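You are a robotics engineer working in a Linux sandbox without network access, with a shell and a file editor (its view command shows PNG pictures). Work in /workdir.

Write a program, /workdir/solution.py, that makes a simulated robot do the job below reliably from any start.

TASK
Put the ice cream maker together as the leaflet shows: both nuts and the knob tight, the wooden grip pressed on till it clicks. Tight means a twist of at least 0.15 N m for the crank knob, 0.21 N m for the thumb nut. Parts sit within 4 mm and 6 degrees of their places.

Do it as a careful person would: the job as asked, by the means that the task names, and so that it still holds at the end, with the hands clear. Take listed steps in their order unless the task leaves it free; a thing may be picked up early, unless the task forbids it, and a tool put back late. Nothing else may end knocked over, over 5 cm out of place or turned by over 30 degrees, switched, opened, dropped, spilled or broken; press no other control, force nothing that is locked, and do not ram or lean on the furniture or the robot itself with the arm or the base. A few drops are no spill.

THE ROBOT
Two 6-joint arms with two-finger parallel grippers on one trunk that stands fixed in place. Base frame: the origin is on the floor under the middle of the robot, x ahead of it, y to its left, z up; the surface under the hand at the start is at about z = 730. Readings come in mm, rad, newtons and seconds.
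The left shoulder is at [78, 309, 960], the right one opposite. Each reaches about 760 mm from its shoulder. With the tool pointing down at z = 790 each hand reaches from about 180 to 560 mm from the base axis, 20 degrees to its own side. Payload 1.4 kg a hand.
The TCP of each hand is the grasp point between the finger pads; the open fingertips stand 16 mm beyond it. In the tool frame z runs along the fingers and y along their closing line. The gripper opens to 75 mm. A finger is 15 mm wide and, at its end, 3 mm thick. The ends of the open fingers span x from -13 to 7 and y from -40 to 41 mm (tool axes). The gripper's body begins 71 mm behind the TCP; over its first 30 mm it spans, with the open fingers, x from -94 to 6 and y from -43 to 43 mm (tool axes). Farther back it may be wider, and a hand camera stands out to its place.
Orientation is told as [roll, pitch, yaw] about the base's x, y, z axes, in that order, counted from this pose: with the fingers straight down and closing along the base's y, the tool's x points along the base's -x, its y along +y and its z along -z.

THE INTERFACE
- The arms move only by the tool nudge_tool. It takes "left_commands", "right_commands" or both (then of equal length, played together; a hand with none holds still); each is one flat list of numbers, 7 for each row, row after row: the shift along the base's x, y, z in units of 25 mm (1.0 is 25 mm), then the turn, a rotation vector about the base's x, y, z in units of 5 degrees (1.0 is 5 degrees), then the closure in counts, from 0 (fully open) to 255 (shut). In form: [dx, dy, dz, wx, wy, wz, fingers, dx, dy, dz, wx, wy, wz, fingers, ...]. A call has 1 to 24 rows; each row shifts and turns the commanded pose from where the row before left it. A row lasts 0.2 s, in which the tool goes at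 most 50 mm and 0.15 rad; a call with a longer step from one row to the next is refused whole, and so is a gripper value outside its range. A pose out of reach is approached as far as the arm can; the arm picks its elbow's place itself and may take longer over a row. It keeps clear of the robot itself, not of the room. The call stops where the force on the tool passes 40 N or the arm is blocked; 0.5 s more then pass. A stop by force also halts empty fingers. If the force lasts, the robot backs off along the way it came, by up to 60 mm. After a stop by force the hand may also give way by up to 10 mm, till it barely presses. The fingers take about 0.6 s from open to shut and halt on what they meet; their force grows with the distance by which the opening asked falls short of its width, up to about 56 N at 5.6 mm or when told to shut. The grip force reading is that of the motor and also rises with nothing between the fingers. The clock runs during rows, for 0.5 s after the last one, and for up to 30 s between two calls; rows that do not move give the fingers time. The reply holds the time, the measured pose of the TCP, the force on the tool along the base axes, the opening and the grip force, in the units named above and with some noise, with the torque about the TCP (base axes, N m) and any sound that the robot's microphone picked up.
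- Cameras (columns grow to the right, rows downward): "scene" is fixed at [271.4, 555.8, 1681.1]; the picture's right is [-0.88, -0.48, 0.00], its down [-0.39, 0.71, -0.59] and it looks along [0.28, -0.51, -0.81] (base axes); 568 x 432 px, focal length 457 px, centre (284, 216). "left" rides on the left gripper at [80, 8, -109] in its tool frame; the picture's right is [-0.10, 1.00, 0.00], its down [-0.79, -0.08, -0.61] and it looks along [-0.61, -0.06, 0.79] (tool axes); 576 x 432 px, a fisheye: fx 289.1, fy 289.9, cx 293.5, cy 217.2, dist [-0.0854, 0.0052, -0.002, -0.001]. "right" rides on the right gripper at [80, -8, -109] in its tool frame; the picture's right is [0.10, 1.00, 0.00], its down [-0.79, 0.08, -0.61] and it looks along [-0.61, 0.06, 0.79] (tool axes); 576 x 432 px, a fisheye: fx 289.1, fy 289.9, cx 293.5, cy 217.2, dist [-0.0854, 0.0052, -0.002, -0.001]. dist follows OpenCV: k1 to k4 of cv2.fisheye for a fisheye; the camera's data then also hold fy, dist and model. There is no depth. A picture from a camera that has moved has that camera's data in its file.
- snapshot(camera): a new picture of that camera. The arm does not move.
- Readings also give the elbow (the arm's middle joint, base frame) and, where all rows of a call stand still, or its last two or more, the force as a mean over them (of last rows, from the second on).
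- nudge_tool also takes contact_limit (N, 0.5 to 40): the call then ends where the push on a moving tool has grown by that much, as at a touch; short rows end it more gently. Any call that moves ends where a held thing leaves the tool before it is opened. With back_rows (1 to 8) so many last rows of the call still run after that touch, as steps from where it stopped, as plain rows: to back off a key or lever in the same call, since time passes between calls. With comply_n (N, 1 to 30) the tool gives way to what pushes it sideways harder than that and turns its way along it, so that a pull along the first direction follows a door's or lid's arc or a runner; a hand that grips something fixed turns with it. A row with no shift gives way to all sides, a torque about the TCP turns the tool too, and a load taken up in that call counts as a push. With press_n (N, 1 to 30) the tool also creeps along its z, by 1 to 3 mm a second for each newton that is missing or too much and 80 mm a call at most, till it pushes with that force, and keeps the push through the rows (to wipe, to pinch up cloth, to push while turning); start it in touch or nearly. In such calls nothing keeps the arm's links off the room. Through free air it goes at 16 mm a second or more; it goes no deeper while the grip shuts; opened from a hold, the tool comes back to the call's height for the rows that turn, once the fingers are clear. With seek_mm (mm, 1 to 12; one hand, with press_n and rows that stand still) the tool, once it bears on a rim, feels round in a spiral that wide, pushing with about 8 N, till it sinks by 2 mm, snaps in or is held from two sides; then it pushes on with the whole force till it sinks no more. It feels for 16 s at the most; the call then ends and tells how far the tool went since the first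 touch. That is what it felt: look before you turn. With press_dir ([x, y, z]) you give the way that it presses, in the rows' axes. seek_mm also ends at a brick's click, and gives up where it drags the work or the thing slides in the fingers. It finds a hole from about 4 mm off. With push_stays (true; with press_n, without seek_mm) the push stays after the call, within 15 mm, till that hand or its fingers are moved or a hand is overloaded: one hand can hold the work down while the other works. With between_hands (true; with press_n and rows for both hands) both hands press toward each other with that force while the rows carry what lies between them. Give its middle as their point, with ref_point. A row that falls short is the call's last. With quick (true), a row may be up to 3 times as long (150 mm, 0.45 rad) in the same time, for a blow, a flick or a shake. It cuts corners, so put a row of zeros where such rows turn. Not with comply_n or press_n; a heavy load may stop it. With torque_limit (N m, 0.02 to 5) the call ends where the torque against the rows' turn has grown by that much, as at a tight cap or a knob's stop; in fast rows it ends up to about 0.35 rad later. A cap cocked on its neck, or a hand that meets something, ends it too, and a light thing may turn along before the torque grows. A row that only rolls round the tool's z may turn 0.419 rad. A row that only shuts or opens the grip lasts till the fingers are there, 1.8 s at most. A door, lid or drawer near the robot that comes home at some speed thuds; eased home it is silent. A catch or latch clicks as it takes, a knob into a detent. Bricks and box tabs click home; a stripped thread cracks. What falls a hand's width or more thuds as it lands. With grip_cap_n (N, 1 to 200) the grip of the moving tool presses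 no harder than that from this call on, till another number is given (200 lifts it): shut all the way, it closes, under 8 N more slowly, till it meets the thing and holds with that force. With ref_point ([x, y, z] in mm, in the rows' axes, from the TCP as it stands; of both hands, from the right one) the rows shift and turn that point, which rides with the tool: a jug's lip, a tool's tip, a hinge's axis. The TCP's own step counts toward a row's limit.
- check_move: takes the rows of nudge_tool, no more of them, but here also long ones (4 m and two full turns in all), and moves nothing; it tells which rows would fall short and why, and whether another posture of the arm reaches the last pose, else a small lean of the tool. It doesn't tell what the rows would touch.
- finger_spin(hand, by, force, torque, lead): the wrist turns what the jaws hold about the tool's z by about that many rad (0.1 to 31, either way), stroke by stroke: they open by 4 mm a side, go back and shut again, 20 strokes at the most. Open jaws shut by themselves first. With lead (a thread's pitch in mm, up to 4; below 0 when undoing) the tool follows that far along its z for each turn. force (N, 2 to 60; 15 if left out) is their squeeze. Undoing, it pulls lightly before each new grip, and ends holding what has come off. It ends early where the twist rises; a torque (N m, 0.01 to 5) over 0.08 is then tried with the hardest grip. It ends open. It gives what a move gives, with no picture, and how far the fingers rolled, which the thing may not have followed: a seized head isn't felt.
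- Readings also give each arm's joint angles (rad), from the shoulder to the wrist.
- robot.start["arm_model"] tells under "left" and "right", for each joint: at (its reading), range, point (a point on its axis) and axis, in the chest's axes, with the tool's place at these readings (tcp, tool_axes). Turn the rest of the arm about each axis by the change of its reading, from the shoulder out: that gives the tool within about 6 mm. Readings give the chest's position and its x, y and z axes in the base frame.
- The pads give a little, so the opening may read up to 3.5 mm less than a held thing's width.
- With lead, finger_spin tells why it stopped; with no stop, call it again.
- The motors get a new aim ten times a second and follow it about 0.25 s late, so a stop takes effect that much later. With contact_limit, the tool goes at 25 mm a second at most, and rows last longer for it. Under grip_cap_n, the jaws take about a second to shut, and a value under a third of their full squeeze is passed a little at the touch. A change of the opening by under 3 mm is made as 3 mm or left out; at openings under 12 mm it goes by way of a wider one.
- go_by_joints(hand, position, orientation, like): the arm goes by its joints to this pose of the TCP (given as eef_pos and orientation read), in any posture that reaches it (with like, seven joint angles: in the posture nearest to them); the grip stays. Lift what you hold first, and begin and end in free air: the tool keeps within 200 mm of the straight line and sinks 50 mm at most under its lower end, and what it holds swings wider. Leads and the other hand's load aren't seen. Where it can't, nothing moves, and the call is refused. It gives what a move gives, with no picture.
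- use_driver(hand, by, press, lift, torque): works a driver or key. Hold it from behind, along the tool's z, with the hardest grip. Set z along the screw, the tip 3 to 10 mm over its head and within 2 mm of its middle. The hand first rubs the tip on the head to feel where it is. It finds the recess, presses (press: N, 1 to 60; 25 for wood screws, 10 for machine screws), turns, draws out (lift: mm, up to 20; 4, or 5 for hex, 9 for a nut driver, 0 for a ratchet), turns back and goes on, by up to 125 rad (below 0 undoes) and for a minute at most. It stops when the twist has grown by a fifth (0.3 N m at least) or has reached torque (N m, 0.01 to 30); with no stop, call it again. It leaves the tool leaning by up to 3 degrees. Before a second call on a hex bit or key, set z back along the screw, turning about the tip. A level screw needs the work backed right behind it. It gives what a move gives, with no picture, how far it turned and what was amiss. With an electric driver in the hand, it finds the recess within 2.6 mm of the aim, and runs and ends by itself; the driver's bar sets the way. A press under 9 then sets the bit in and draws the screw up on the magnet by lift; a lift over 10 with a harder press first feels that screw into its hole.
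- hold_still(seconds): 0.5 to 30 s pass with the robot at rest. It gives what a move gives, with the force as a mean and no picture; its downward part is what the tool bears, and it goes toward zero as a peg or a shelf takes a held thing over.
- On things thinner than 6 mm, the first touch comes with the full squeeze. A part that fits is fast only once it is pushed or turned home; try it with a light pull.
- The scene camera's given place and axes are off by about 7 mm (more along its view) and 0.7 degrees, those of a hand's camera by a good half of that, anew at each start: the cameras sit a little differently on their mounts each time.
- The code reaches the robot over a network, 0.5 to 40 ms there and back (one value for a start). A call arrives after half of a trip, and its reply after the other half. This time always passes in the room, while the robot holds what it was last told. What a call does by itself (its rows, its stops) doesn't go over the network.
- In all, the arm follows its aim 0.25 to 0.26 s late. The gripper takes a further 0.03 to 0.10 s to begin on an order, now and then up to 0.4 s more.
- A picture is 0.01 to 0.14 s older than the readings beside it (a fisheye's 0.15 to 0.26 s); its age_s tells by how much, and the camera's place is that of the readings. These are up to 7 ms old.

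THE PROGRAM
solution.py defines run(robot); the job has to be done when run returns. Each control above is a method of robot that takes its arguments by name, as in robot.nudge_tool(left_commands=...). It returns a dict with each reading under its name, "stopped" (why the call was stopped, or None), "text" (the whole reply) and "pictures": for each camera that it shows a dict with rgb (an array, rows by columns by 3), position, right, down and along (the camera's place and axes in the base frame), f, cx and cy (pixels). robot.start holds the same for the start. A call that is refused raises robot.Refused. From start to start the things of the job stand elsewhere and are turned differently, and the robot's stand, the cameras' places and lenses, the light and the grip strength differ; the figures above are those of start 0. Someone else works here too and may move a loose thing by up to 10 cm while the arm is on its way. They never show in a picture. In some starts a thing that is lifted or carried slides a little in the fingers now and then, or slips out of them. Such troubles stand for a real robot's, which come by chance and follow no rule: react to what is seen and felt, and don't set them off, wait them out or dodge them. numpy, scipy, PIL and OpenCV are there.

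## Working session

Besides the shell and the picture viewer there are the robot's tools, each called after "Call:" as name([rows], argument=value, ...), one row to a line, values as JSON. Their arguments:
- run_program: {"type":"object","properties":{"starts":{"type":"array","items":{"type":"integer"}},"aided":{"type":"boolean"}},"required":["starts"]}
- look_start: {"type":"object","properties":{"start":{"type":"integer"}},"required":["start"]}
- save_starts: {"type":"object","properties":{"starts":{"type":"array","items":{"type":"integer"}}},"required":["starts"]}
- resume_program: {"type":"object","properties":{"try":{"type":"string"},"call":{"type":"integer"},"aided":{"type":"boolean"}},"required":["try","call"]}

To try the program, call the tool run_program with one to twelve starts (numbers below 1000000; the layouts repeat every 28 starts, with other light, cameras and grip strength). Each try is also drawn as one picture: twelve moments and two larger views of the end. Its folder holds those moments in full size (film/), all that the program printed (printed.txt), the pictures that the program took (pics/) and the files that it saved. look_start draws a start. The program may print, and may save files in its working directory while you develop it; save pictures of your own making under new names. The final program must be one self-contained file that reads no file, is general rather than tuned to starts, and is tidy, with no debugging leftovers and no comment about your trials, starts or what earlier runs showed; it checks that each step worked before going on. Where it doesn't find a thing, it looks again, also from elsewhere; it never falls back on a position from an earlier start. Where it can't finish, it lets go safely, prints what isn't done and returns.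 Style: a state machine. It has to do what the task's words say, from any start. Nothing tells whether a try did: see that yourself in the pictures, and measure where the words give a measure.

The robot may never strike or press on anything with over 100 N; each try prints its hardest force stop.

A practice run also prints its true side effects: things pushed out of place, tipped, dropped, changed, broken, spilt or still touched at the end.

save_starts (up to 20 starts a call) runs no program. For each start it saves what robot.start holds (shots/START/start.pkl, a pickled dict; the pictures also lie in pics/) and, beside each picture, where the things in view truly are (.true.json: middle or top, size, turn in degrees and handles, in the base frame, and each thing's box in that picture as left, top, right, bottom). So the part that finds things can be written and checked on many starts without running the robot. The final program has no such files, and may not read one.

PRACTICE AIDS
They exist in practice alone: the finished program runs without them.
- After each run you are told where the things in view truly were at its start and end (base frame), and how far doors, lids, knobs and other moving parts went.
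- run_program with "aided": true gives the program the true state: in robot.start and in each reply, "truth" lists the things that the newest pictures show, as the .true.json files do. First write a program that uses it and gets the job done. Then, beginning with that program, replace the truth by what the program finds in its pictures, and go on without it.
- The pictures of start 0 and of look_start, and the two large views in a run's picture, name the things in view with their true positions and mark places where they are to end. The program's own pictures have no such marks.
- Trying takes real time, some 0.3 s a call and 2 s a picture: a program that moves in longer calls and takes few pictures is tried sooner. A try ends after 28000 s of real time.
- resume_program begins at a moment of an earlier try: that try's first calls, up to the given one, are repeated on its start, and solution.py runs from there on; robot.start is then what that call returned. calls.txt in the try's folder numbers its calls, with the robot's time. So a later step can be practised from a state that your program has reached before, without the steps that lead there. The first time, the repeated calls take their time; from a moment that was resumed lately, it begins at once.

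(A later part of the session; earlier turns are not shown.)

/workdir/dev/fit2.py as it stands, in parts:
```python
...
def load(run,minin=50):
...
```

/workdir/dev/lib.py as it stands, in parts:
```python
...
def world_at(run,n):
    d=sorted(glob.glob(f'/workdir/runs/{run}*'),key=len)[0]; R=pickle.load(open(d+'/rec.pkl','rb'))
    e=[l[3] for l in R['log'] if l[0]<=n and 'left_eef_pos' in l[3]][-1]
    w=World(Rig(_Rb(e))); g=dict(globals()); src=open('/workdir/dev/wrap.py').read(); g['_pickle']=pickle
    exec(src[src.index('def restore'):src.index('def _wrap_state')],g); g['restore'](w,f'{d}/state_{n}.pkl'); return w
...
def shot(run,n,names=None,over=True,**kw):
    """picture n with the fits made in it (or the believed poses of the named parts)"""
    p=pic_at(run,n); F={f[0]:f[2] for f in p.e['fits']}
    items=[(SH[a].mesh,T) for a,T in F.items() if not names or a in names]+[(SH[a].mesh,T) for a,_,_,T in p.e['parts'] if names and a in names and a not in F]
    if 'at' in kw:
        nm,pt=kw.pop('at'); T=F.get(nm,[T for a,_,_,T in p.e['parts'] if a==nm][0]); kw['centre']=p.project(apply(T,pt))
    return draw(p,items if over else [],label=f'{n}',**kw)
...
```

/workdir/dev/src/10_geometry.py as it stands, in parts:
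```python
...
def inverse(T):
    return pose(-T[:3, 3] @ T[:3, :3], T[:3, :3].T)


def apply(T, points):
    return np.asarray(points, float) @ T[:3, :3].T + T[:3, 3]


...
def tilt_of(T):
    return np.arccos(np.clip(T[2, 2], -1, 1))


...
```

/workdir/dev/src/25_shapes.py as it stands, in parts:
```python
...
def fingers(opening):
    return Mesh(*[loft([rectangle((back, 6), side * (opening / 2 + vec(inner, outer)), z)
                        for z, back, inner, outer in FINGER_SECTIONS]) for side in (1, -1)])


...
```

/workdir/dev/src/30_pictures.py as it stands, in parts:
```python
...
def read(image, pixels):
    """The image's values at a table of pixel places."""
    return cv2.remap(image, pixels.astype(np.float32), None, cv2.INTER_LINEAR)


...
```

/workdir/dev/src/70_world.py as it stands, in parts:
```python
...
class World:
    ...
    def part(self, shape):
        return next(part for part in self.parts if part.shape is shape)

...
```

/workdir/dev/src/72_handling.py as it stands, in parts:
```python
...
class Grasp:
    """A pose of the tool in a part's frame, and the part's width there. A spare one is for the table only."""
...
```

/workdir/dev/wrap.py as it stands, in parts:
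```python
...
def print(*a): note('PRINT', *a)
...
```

```bash
cd /workdir; cat > solution.py <<'E'
import numpy as np
def show(tag,e): print(tag,e["time"],e["left_eef_pos"],e["left_orientation"],e["left_ft_force"],e["left_torque"],e["left_gripper_width"],e["left_gripper_force"],(e["stopped"] or "")[:90],e.get("heard"))
def tr(e): print([(t["name"],t["centre"],t.get("tilt"),t["yaw"]) for t in e["truth"] if t["name"] in ("can lid","cream can","dasher","wooden tub")])
def run(robot):
    show("start",robot.start)
    tr(robot.snapshot(camera="left"))
    for k in range(4):
        e=robot.nudge_tool(left_commands=[0,0,0,0,0,0,255.0]); show("zero",e)
    tr(robot.snapshot(camera="left"))
    for k in range(14):
        e=robot.nudge_tool(left_commands=[0,0,-2/25,0,0,0,255.0]); show("down",e)
        if e["stopped"]: break
    tr(robot.snapshot(camera="left"))
E
```

```text
(no output)
```

Call:
resume_program(try="044_start5", call=276, aided=true)

```text
start 5: the program ran to its end; ended at 397 s after 12 calls; force stops 1, the hardest at 120 N; side effects: ice lid is still touched; picture: runs/047_start5/film.png
truly, at the start (base frame, mm): wooden tub middle [529.0, 177.0, 830.0], turned 107.0 degrees; cream can middle [310.0, 203.0, 802.0], turned 17.0 degrees; dasher middle [428.0, 406.0, 842.0], turned -169.0 degrees; can lid middle [283.0, 436.0, 744.0], turned -74.0 degrees; top frame middle [434.0, -390.0, 744.0], turned 171.0 degrees; white bushing middle [259.0, 84.0, 734.0], turned 89.0 degrees; crank middle [325.0, -195.0, 748.0], turned -119.0 degrees; thumb nut middle [518.0, -72.0, 737.0], turned 43.0 degrees; thumb nut middle [465.0, -319.0, 737.0], turned -6.0 degrees; crank knob middle [367.0, -14.0, 739.0], turned -49.0 degrees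; wooden grip middle [304.0, -290.0, 742.0], turned -30.0 degrees
truly, at the end (base frame, mm): wooden tub middle [412.0, 201.0, 831.0], turned 75.0 degrees; cream can middle [413.0, 200.0, 815.0], turned 25.0 degrees; dasher middle [415.0, 197.0, 859.0], turned 164.0 degrees; can lid middle [417.0, 196.0, 901.0], turned -45.0 degrees; top frame middle [434.0, -390.0, 744.0], turned 171.0 degrees; white bushing middle [259.0, 84.0, 734.0], turned 89.0 degrees; crank middle [325.0, -195.0, 748.0], turned -119.0 degrees; thumb nut middle [518.0, -72.0, 737.0], turned 43.0 degrees; thumb nut middle [465.0, -319.0, 737.0], turned -6.0 degrees; crank knob middle [367.0, -14.0, 739.0], turned -49.0 degrees; wooden grip middle [304.0, -290.0, 742.0], turned -30.0 degrees
start 390.5 [404.9, 196.3, 929.4] [-0.077, -0.78, -0.235] [-1.1, 0.4, 0.9] [0.02, 0.04, -0.01] 31.0 44.7  None
[('wooden tub', [412.0, 201.0, 831.0], 0, 75.0), ('cream can', [413.0, 200.0, 814.0], 0, 25.0), ('dasher', [412.0, 199.0, 858.0], 0, 164.0), ('can lid', [413.0, 199.0, 899.0], 1, -42.0)]
zero 391.2 [404.8, 196.3, 929.4] [-0.077, -0.778, -0.236] [0.5, -0.2, 0.5] [-0.01, 0.03, 0.03] 31.0 45.2  None
zero 391.9 [404.8, 196.3, 929.3] [-0.077, -0.778, -0.236] [-0.3, 0.8, 0.6] [0.0, 0.04, 0.01] 31.0 45.2  None
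zero 392.6 [404.8, 196.3, 929.2] [-0.077, -0.778, -0.234] [-0.2, 0.1, -0.4] [0.0, 0.05, 0.02] 31.0 44.8  None
zero 393.4 [404.7, 196.4, 929.2] [-0.077, -0.778, -0.234] [0.0, 0.0, -0.1] [0.01, 0.05, -0.04] 31.0 44.7  None
[('wooden tub', [412.0, 201.0, 831.0], 0, 75.0), ('cream can', [413.0, 200.0, 814.0], 0, 25.0), ('dasher', [412.0, 199.0, 858.0], 0, 164.0), ('can lid', [413.0, 199.0, 899.0], 1, -42.0)]
down 394.1 [404.7, 196.7, 927.1] [-0.077, -0.778, -0.234] [0.0, -1.2, 0.7] [-0.01, 0.08, 0.04] 31.0 44.5  None
down 394.8 [405.0, 196.6, 925.7] [-0.078, -0.78, -0.234] [-0.2, -0.3, 0.5] [0.02, 0.08, 0.0] 31.0 44.9  None
down 395.6 [405.2, 196.5, 924.1] [-0.077, -0.78, -0.234] [-0.4, -0.4, 1.5] [0.02, 0.01, -0.01] 31.0 44.5  None
down 396.3 [405.7, 196.4, 923.8] [-0.078, -0.784, -0.234] [-1.3, 0.3, 2.1] [0.01, 0.02, -0.04] 31.0 45.3  None
down 397.2 [409.4, 193.1, 931.5] [-0.081, -0.81, -0.239] [-0.5, -0.4, 2.1] [0.13, -0.05, 0.01] 31.0 45.4 stopped in row 1 (left hand): the force on the tool passed its limit at 120 N (the reading None
[('wooden tub', [412.0, 201.0, 831.0], 0, 75.0), ('cream can', [413.0, 200.0, 815.0], 0, 25.0), ('dasher', [415.0, 197.0, 859.0], 2, 164.0), ('can lid', [417.0, 196.0, 901.0], 2, -45.0)]
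```

```bash
cd /workdir; cat > solution.py <<'E'
import numpy as np
def show(tag,e): print(tag,e["time"],e["left_eef_pos"],e["left_orientation"],e["left_ft_force"],(e["stopped"] or "")[:90],e.get("heard"))
def tr(e): print([(t["name"],t["centre"],t.get("tilt"),t["yaw"]) for t in e["truth"] if t["name"] in ("can lid","cream can","dasher")])
def run(robot):
    for k in range(3):
        e=robot.nudge_tool(left_commands=[-1.5/25,1.2/25,0,0,0,0,255.0]); show("side",e)
    tr(robot.snapshot(camera="left"))
    for k in range(14):
        e=robot.nudge_tool(left_commands=[(k>2)*-1.5/25,(k>2)*0.4/25,-1.8/25,(k>2)*0.12/5,(k>2)*0.44/5,0,255.0]); show("down",e)
        if k%3==2: tr(robot.snapshot(camera="left"))
        if e["stopped"]: break
    tr(robot.snapshot(camera="left"))
E
python3 - <<'E'
import json,glob
f=sorted(glob.glob('/workdir/shots/5/pics/*scene.true.json'))[0]
for t in json.load(open(f))['things']:
    if 'lid' in t['name'] or 'can' in t['name']: print(t)
E
```

```text
{'name': 'cream can', 'centre': [310.0, 203.0, 802.0], 'size': [100.0, 100.0, 145.0], 'yaw': 17.0, 'tilt': 0, 'foot_top_z': [730.0, 875.0], 'box': [173, 159, 218, 222]}
{'name': 'can lid', 'centre': [283.0, 436.0, 744.0], 'size': [108.0, 108.0, 28.0], 'yaw': -74.0, 'tilt': 0, 'foot_top_z': [730.0, 758.0], 'box': [131, 144, 169, 174]}
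```

Call:
resume_program(try="044_start5", call=276, aided=true)

```text
start 5: the program ran to its end; ended at 403 s after 23 calls; force stops 0; side effects: ice lid is still touched; picture: runs/048_start5/film.png
truly, at the start (base frame, mm): wooden tub middle [529.0, 177.0, 830.0], turned 107.0 degrees; cream can middle [310.0, 203.0, 802.0], turned 17.0 degrees; dasher middle [428.0, 406.0, 842.0], turned -169.0 degrees; can lid middle [283.0, 436.0, 744.0], turned -74.0 degrees; top frame middle [434.0, -390.0, 744.0], turned 171.0 degrees; white bushing middle [259.0, 84.0, 734.0], turned 89.0 degrees; crank middle [325.0, -195.0, 748.0], turned -119.0 degrees; thumb nut middle [518.0, -72.0, 737.0], turned 43.0 degrees; thumb nut middle [465.0, -319.0, 737.0], turned -6.0 degrees; crank knob middle [367.0, -14.0, 739.0], turned -49.0 degrees; wooden grip middle [304.0, -290.0, 742.0], turned -30.0 degrees
truly, at the end (base frame, mm): wooden tub middle [412.0, 201.0, 831.0], turned 75.0 degrees; cream can middle [413.0, 201.0, 814.0], turned 27.0 degrees; dasher middle [413.0, 202.0, 858.0], turned 165.0 degrees; can lid middle [412.0, 203.0, 894.0], turned -41.0 degrees; top frame middle [434.0, -390.0, 744.0], turned 171.0 degrees; white bushing middle [259.0, 84.0, 734.0], turned 89.0 degrees; crank middle [325.0, -195.0, 748.0], turned -119.0 degrees; thumb nut middle [518.0, -72.0, 737.0], turned 43.0 degrees; thumb nut middle [465.0, -319.0, 737.0], turned -6.0 degrees; crank knob middle [367.0, -14.0, 739.0], turned -49.0 degrees; wooden grip middle [304.0, -290.0, 742.0], turned -30.0 degrees
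side 391.2 [403.4, 197.4, 927.8] [-0.077, -0.775, -0.234] [0.5, -0.4, -0.8]  None
side 391.9 [403.4, 197.9, 927.7] [-0.079, -0.775, -0.232] [1.1, -1.0, -0.4]  None
side 392.6 [403.9, 198.4, 927.2] [-0.08, -0.777, -0.231] [1.7, -1.0, 0.0]  None
[('cream can', [413.0, 200.0, 814.0], 0, 25.0), ('dasher', [412.0, 200.0, 858.0], 0, 164.0), ('can lid', [411.0, 200.0, 896.0], 1, -41.0)]
down 393.4 [403.5, 198.5, 925.8] [-0.08, -0.782, -0.23] [2.9, -1.6, 0.2]  None
down 394.1 [403.2, 198.3, 925.0] [-0.08, -0.784, -0.23] [0.9, -0.8, 0.3]  None
down 394.8 [403.6, 198.3, 924.3] [-0.081, -0.785, -0.23] [1.0, -1.6, 2.2]  None
[('cream can', [413.0, 200.0, 814.0], 0, 25.0), ('dasher', [412.0, 200.0, 858.0], 0, 164.0), ('can lid', [411.0, 201.0, 893.0], 0, -41.0)]
down 395.6 [403.8, 198.4, 924.3] [-0.078, -0.789, -0.232] [0.8, -1.2, 2.0]  None
down 396.3 [403.7, 198.3, 924.2] [-0.079, -0.787, -0.232] [0.7, -0.7, 1.6]  None
down 397.0 [403.9, 198.4, 923.9] [-0.079, -0.789, -0.232] [0.6, -2.0, 0.3]  None
[('cream can', [413.0, 200.0, 815.0], 0, 25.0), ('dasher', [412.0, 200.0, 858.0], 0, 165.0), ('can lid', [412.0, 200.0, 893.0], 0, -41.0)]
down 397.8 [403.8, 198.5, 923.9] [-0.077, -0.789, -0.236] [1.2, -1.2, 1.6]  None
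down 398.5 [403.6, 198.9, 923.5] [-0.077, -0.789, -0.236] [0.3, -1.4, 2.3]  None
down 399.2 [413.5, 199.4, 937.6] [-0.065, -0.845, -0.237] [-0.5, -1.1, 0.4]  None
[('cream can', [415.0, 201.0, 816.0], 1, 27.0), ('dasher', [419.0, 202.0, 860.0], 3, 165.0), ('can lid', [422.0, 202.0, 906.0], 1, -41.0)]
down 399.9 [404.0, 200.5, 925.0] [-0.075, -0.795, -0.234] [0.5, -0.5, 3.4]  None
down 400.7 [403.9, 199.7, 925.0] [-0.075, -0.795, -0.235] [0.7, 0.4, 2.4]  None
down 401.4 [403.8, 199.7, 924.7] [-0.073, -0.796, -0.238] [0.1, 0.0, 2.8]  None
[('cream can', [413.0, 201.0, 814.0], 0, 27.0), ('dasher', [413.0, 202.0, 858.0], 0, 165.0), ('can lid', [412.0, 203.0, 895.0], 2, -41.0)]
down 402.1 [404.0, 200.2, 924.3] [-0.075, -0.796, -0.234] [-1.9, 0.1, 2.1]  None
down 402.9 [403.7, 200.6, 923.3] [-0.073, -0.794, -0.236] [-0.6, -0.7, 2.1]  None
[('cream can', [413.0, 201.0, 814.0], 0, 27.0), ('dasher', [413.0, 202.0, 858.0], 0, 165.0), ('can lid', [412.0, 203.0, 894.0], 1, -41.0)]
```

```bash
cd /workdir; cat > /tmp/a.py <<'E'
import pickle,numpy as np,glob,re,collections
cnt=collections.Counter()
for d in sorted(glob.glob('runs/03[3-9]_*')+glob.glob('runs/04[0-4]_*')):
    try: R=pickle.load(open(d+'/rec.pkl','rb')); L=open(d+'/notes.txt').read().split('\n')
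    except Exception: continue
    marks=[]; part=''
    for l in L:
        m=re.match(r'\[(\d+) \d+s\] ([A-Z_]+)\b ?(.*)',l)
        if m and m[2] not in('PRINT',):
            if m[2]=='FETCH': part=re.split(' left| right',m[3])[0]
            marks.append((int(m[1]),m[2],part))
            if m[2]=='INSERT': cnt[part]+=1
    prev=None
    for n,name,kw,e in R['log']:
        if 'left_eef_pos' not in e: continue
        for h in ('left','right'):
            if prev and h+'_commands' in kw:
                rows=np.reshape(kw[h+'_commands'],(-1,7)); c=rows[:,:3].sum(0)*25; a=np.subtract(e[h+'_eef_pos'],prev[h+'_eef_pos'])
                st=[m for m in marks if m[0]<n][-1:] 
                if st and c[2]<=0.2 and a[2]>2.5 and np.linalg.norm(c)<40 and prev[h+'_gripper_width']<45: print(d[5:],n,st[0][1:],c.round(1),a.round(1),e[h+'_ft_force'],e[h+'_gripper_width'],prev[h+'_gripper_width'],(e['stopped'] or '')[-60:-40])
        prev=e
print(cnt)
E
python3 /tmp/a.py | cut -c1-170 | tail -60; grep -h -B1 -A0 "truth can lid" runs/044*/notes.txt runs/037*/notes.txt | grep truth; for f in runs/044*/notes.txt runs/037*/notes.txt; do grep " lower from 9[0-9]\| lower from 8[5-9]" $f | cut -c1-100; done
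```

```text
033_start0 89 ('PUT_DOWN', 'can') [0. 0. 0.] [0.2 0.4 3.1] [0.2, 0.6, -1.6] 74.5 21.6 
033_start0 132 ('RECOVER', 'lid') [0. 0. 0.] [ 0.1 -0.4  4.5] [3.9, -0.2, -0.4] 75.0 32.8 
033_start0 143 ('DRAG', 'lid') [ 1.2  2.8 -1.2] [1.8 1.5 4.9] [-2.1, -0.1, -0.3] 39.9 39.9 
033_start0 276 ('PUT_DOWN', 'dasher') [  6.3   2.5 -25.2] [ 7.3  2.4 11. ] [-0.2, -0.7, -1.7] 2.3 2.3 
033_start1 509 ('SCREW', 'thumb nut') [ 0.8  3.7 -0.4] [-1.3  3.6  2.8] [-2.6, 2.0, -0.1] 40.6 40.6 
033_start1 569 ('SCREW', 'thumb nut') [ 0.9  4.7 -0.4] [-0.3  4.6  2.8] [-2.4, 1.6, -1.2] 40.9 40.9 
033_start1 642 ('SCREW', 'thumb nut') [0.6 4.2 0.1] [-0.4  3.4  3.7] [-3.2, 1.4, -1.6] 40.6 40.6 
033_start10 89 ('PUT_DOWN', 'can') [0. 0. 0.] [-0.3 -0.3  3.2] [-0.2, 0.1, -0.4] 74.5 21.4 
033_start10 324 ('PUT_DOWN', 'thumb nut') [0. 0. 0.] [0.7 0.7 3.2] [3.0, 2.2, -0.5] 74.8 44.6 
033_start10 673 ('SCREW', 'thumb nut') [-0.  -1.2 -0.5] [ 0.5 -1.3  3.9] [1.7, 0.4, 0.5] 40.5 40.5 
033_start22 98 ('DRAG', 'dasher') [ 5.3  2.3 -0.8] [3.1 0.1 3.2] [-3.1, 1.3, -0.1] 40.0 40.0 
033_start22 300 ('RECOVER', 'top frame') [0. 0. 0.] [ 0.8 -0.3  3. ] [-0.5, 0.3, -1.1] 74.8 18.0 
033_start22 409 ('RECOVER', 'top frame') [0. 0. 0.] [-1.1  0.3  4.9] [0.5, -0.9, 0.0] 75.0 18.0 
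033_start22 941 ('RECOVER', 'thumb nut') [0. 0. 0.] [0.5 0.  3.5] [1.4, -0.8, 0.0] 75.0 18.0 
033_start25 243 ('RELEASE', 'dasher') [0. 0. 0.] [ 0.1 -0.5  3.2] [-0.8, 0.6, -0.5] 75.0 31.3 
033_start6 90 ('PUT_DOWN', 'can') [0. 0. 0.] [ 0.6 -0.1  2.7] [1.2, 0.5, -0.5] 74.9 21.7 
035_start6 1330 ('SCREW', 'knob') [0. 0. 0.] [-0.7 -0.7  2.8] [0.5, 0.1, 0.8] 75.0 35.1 
036_start6 1351 ('INSERT', 'wooden grip') [ 0.6  1.  -2. ] [0.2 0.8 2.7] [-0.5, -1.2, -0.3] 21.3 21.3 
037_start1 427 ('RECOVER', 'thumb nut') [0. 0. 0.] [0.9 0.7 3.6] [0.2, -0.6, -0.6] 75.0 18.0 
037_start1 972 ('RECOVER', 'thumb nut') [0. 0. 0.] [0.2 0.5 2.9] [-2.0, 1.1, -1.7] 75.0 44.3 
037_start10 116 ('DRAG', 'can') [0. 0. 0.] [ 0.3 -0.6  2.7] [0.7, 0.1, -0.1] 75.0 31.1 
037_start10 401 ('PUT_DOWN', 'thumb nut') [0. 0. 0.] [0.9 0.5 2.9] [1.3, 1.2, -0.3] 74.5 44.6 
037_start10 758 ('SCREW', 'thumb nut') [0. 0. 0.] [0.4 0.  3.4] [-0.2, -0.5, -0.8] 75.0 44.2 
037_start10 888 ('PUT_DOWN', 'knob') [0. 0. 0.] [0.8 1.5 3.1] [0.2, -0.3, -1.7] 75.0 40.9 
037_start2 91 ('PUT_DOWN', 'can') [0. 0. 0.] [ 0.8 -0.1  4.2] [-0.4, 0.3, -1.7] 75.1 21.4 
037_start2 760 ('SCREW', 'thumb nut') [0. 0. 0.] [0.3 0.3 3. ] [1.1, 0.5, 0.0] 26.2 43.5 
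037_start22 1091 ('INSERT', 'knob') [0. 0. 0.] [-1.   1.8  2.8] [-1.3, -2.6, 0.9] 7.1 35.6 
037_start3 645 ('PUT_DOWN', 'thumb nut') [0. 0. 0.] [1.1 0.1 2.8] [2.7, 2.7, 0.1] 74.6 44.7 
037_start4 246 ('INSERT', 'dasher') [ 3.5  0.9 -1.9] [2.6 0.5 2.7] [0.0, 0.9, -2.6] 13.1 13.1 
037_start7 88 ('PUT_DOWN', 'can') [0. 0. 0.] [-0.3 -0.4  3.2] [1.2, -0.1, -0.6] 75.0 21.8 
037_start7 324 ('INSERT', 'top frame') [ 0.8  0.1 -8. ] [-3.1  3.   4.4] [0.6, 0.2, -3.0] 35.3 35.3 
037_start8 325 ('INSERT', 'top frame') [-0.4  0.8 -0.6] [ 0.5  1.9 14.3] [-2.2, -2.2, -4.5] 35.8 35.8 
043_start1 525 ('PUT_DOWN', 'dasher') [0. 0. 0.] [ 0.2 -0.4  4.1] [1.4, -1.2, -0.9] 74.7 31.3 
044_start11 422 ('INSERT', 'top frame') [-1.1  4.2  0.1] [-1.2  2.1  3.6] [-3.2, -5.1, -5.5] 35.4 35.4 
044_start11 826 ('RECOVER', 'crank') [0. 0. 0.] [0.9 0.  3.3] [1.9, 0.8, -0.1] 74.9 18.1 
044_start14 190 ('PUT_DOWN', 'knob') [0. 0. 0.] [2.  0.5 4.2] [1.4, 0.7, -0.6] 74.9 40.8 
044_start14 323 ('FETCH', 'can') [ 0.4 -0.3 -0.7] [0.  0.2 2.6] [-2.8, 0.4, -0.7] 30.7 30.7 
044_start14 385 ('FETCH', 'dasher') [ -5.6   0.2 -17. ] [-6.4 -0.5 16.8] [-8.6, 0.0, -2.3] 13.3 13.3 
044_start14 553 ('INSERT', 'lid') [ 1.4 -1.5 -4.2] [ 0.5 -3.2  3.2] [4.0, -3.4, 0.4] 30.9 30.9 
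044_start14 1342 ('INSERT', 'wooden grip') [0. 0. 0.] [ 0.  -0.1  2.9] [-0.1, -0.6, -0.7] 74.6 39.5 
044_start19 262 ('PUT_DOWN', 'crank') [0. 0. 0.] [ 0.5 -1.8  4. ] [1.8, -1.1, -0.7] 75.1 41.2 
044_start19 337 ('INSERT', 'can') [0. 0. 0.] [0.4 0.2 3.2] [1.2, -1.2, -0.3] 75.1 22.0 
044_start19 345 ('FETCH', 'dasher') [ 1.1 -5.3 -3.1] [ 0.8 -2.2  5.8] [-2.3, 0.1, 0.0] 42.0 42.0 
044_start4 371 ('INSERT', 'top frame') [ -1.5   0.8 -10.2] [-1.   0.1  2.9] [-0.3, -2.2, -4.8] 35.3 35.3 
044_start4 372 ('INSERT', 'top frame') [ 0.8  2.6 -0.1] [1.7 3.  2.8] [0.9, 0.6, -2.9] 35.3 35.3 
044_start4 935 ('INSERT', 'bushing') [-3.3  2.7 -2.6] [-3.2  3.4  3.9] [1.5, 2.5, 0.8] 28.9 28.9 
044_start5 71 ('FETCH', 'can') [0. 0. 0.] [ 1.5 -0.9  2.9] [-0.3, -1.5, 0.3] 2.5 30.6 
044_start5 104 ('PUT_DOWN', 'dasher') [26.1 27.8 -7.6] [27.1 24.1  2.6] [-2.9, -0.7, -2.9] 13.2 13.2 
044_start5 142 ('DRAG', 'dasher') [0. 0. 0.] [0.5 0.  2.6] [-0.3, 0.5, -0.9] 74.8 31.0 
044_start5 193 ('INSERT', 'can') [0. 0. 0.] [-0.1  0.   2.8] [1.4, -0.8, 0.3] 75.0 21.3 
044_start5 278 ('INSERT', 'lid') [-15.3   4.1 -17.9] [ 4.  -2.7  7.8] [-0.1, -0.4, 4.6] 31.0 31.0  after the stop); th
044_start5 402 ('INSERT', 'top frame') [ 1.   5.6 -8.1] [2.6 2.4 3.2] [-0.4, 0.6, -4.2] 34.4 34.4 
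044_start9 100 ('PUT_DOWN', 'top frame') [30.6 23.6 -8.2] [35.  26.4  6.2] [-2.8, -2.3, -2.7] 35.5 35.5 
044_start9 1085 ('INSERT', 'wooden grip') [ 0.2 -4.9 -3.4] [-0.5 -2.7  2.9] [1.7, 1.8, -0.3] 24.0 24.0 
Counter({'thumb nut': 40, 'dasher': 23, 'can': 22, 'lid': 21, 'top frame': 20, 'knob': 16, 'crank': 14, 'bushing': 13, 'wooden grip': 10, '': 1})
[347 480s]    truth can lid [ -0.6  -1.3 149. ] yaw 49.00 tilt 0
[575 820s]    truth can lid [  0.9  -0.5 149. ] yaw -46.00 tilt 0
[430 619s]    truth can lid [ -0.7  -1.2 149. ] yaw 249.00 tilt 0
[328 444s]    truth can lid [ -0.9  -0.5 149. ] yaw 15.00 tilt 0
[346 481s]    truth can lid [ -1.   -0.3 149. ] yaw -172.00 tilt 0
[345 482s]    truth can lid [  0.8   1.2 149. ] yaw -80.00 tilt 0
[203 281s]    truth can lid [ -0.  -1. 149.] yaw -6.00 tilt 0
[336 459s]    truth can lid [ -0.8  -1.2 149. ] yaw -58.00 tilt 0
[290 400s]    truth can lid [  0.2  -1.  149. ] yaw 45.00 tilt 0
[421 563s]    truth can lid [ -0.3   1.  149. ] yaw 1.00 tilt 0
[299 408s]    truth can lid [ -0.9  -1.1 149. ] yaw 165.00 tilt 0
[322 442s]    truth can lid [ -0.9  -0.5 149. ] yaw 86.00 tilt 0
[282 394s]    truth can lid [ -1.7  -1.5 149. ] yaw -112.00 tilt 0
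[301 406s]    truth can lid [  1.3  -0.5 149. ] yaw -156.00 tilt 0
[300 420s]    truth can lid [  0.4   1.3 149. ] yaw -68.00 tilt 0
[340 472s]  lower from 94.8 to -0.2 (0.0) in 12 [-0.   1.6] [0.1 0.3 0.2]
[568 812s]  lower from 95.3 to -1.4 (0.0) in 15 [0.  0.5] [0. 0. 0.]
[423 611s]  lower from 94.0 to -1.1 (0.0) in 12 [ 0. -1.] [ 0.   0.  -0.1]
[321 436s]  lower from 93.1 to -0.7 (0.0) in 13 [-0.1 -1. ] [-0.   0.   0.1]
[339 474s]  lower from 95.5 to 0.2 (0.0) in 15 [-0.8  1. ] [0.  0.4 0. ]
[338 474s]  lower from 94.7 to -0.4 (0.0) in 13 [-0.2  1. ] [0.  0.1 0.2]
[196 273s]  lower from 94.5 to -1.3 (0.0) in 12 [-0.6 -0.6] [-0.   0.3 -0. ]
[329 451s]  lower from 94.0 to -1.2 (0.0) in 12 [0.1 0.4] [-0.   0.1  0.1]
[283 392s]  lower from 94.5 to -0.6 (0.0) in 13 [-0.4 -0.9] [ 0.3  0.4 -0.4]
[414 553s]  lower from 97.0 to -0.7 (0.0) in 12 [-0.2  0.5] [-0.1 -0.1 -0.1]
[292 400s]  lower from 94.5 to -1.1 (0.0) in 13 [ 0.2 -0.1] [-0.2  0.   0.1]
[315 434s]  lower from 94.8 to -0.3 (0.0) in 14 [ 0.2 -1.7] [0.2 0.3 0.1]
[275 386s]  lower from 95.5 to -1.0 (0.0) in 12 [-1.6  0.7] [-0.1  0.6  0.1]
[294 399s]  lower from 94.2 to -1.0 (0.0) in 14 [0.5 0.4] [0.2 0.  0. ]
[293 411s]  lower from 94.7 to -0.7 (0.0) in 12 [-0.6  0.3] [ 0.2  0.  -0.1]
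```

```bash
cd /workdir; cat > /tmp/a.py <<'E'
exec(open('dev/lib.py').read())
w=world_at('044_start5',1102); c=w.part(CRANK); print(c.carrier.name, c.local.round(2), tilt_of(c.pose)/DEG, 180-tilt_of(c.carrier.pose)/DEG)
g=Grasp(inverse(c.local), c.carrier.opening); print(g.tool.round(2), apply(g.tool,fingers(22).vertices)[:,2].min())
show([shot('044_start5',1093,['crank']),shot('044_start5',1098,['crank']),shot('044_start5',1098,['crank'],over=False,centre=vec(288,250),half=200)],3)
E
python3 /tmp/a.py
```

```text
left [[-0.51 -0.01 -0.86  6.57]
 [ 0.    1.   -0.01  0.35]
 [ 0.86 -0.01 -0.51 11.33]
 [ 0.    0.    0.    1.  ]] 37.47474415734792 21.632187774006866
[[-0.51  0.    0.86 -6.35]
 [-0.01  1.   -0.01 -0.23]
 [-0.86 -0.01 -0.51 11.46]
 [ 0.    0.    0.    1.  ]] -1.8687669272796157
```

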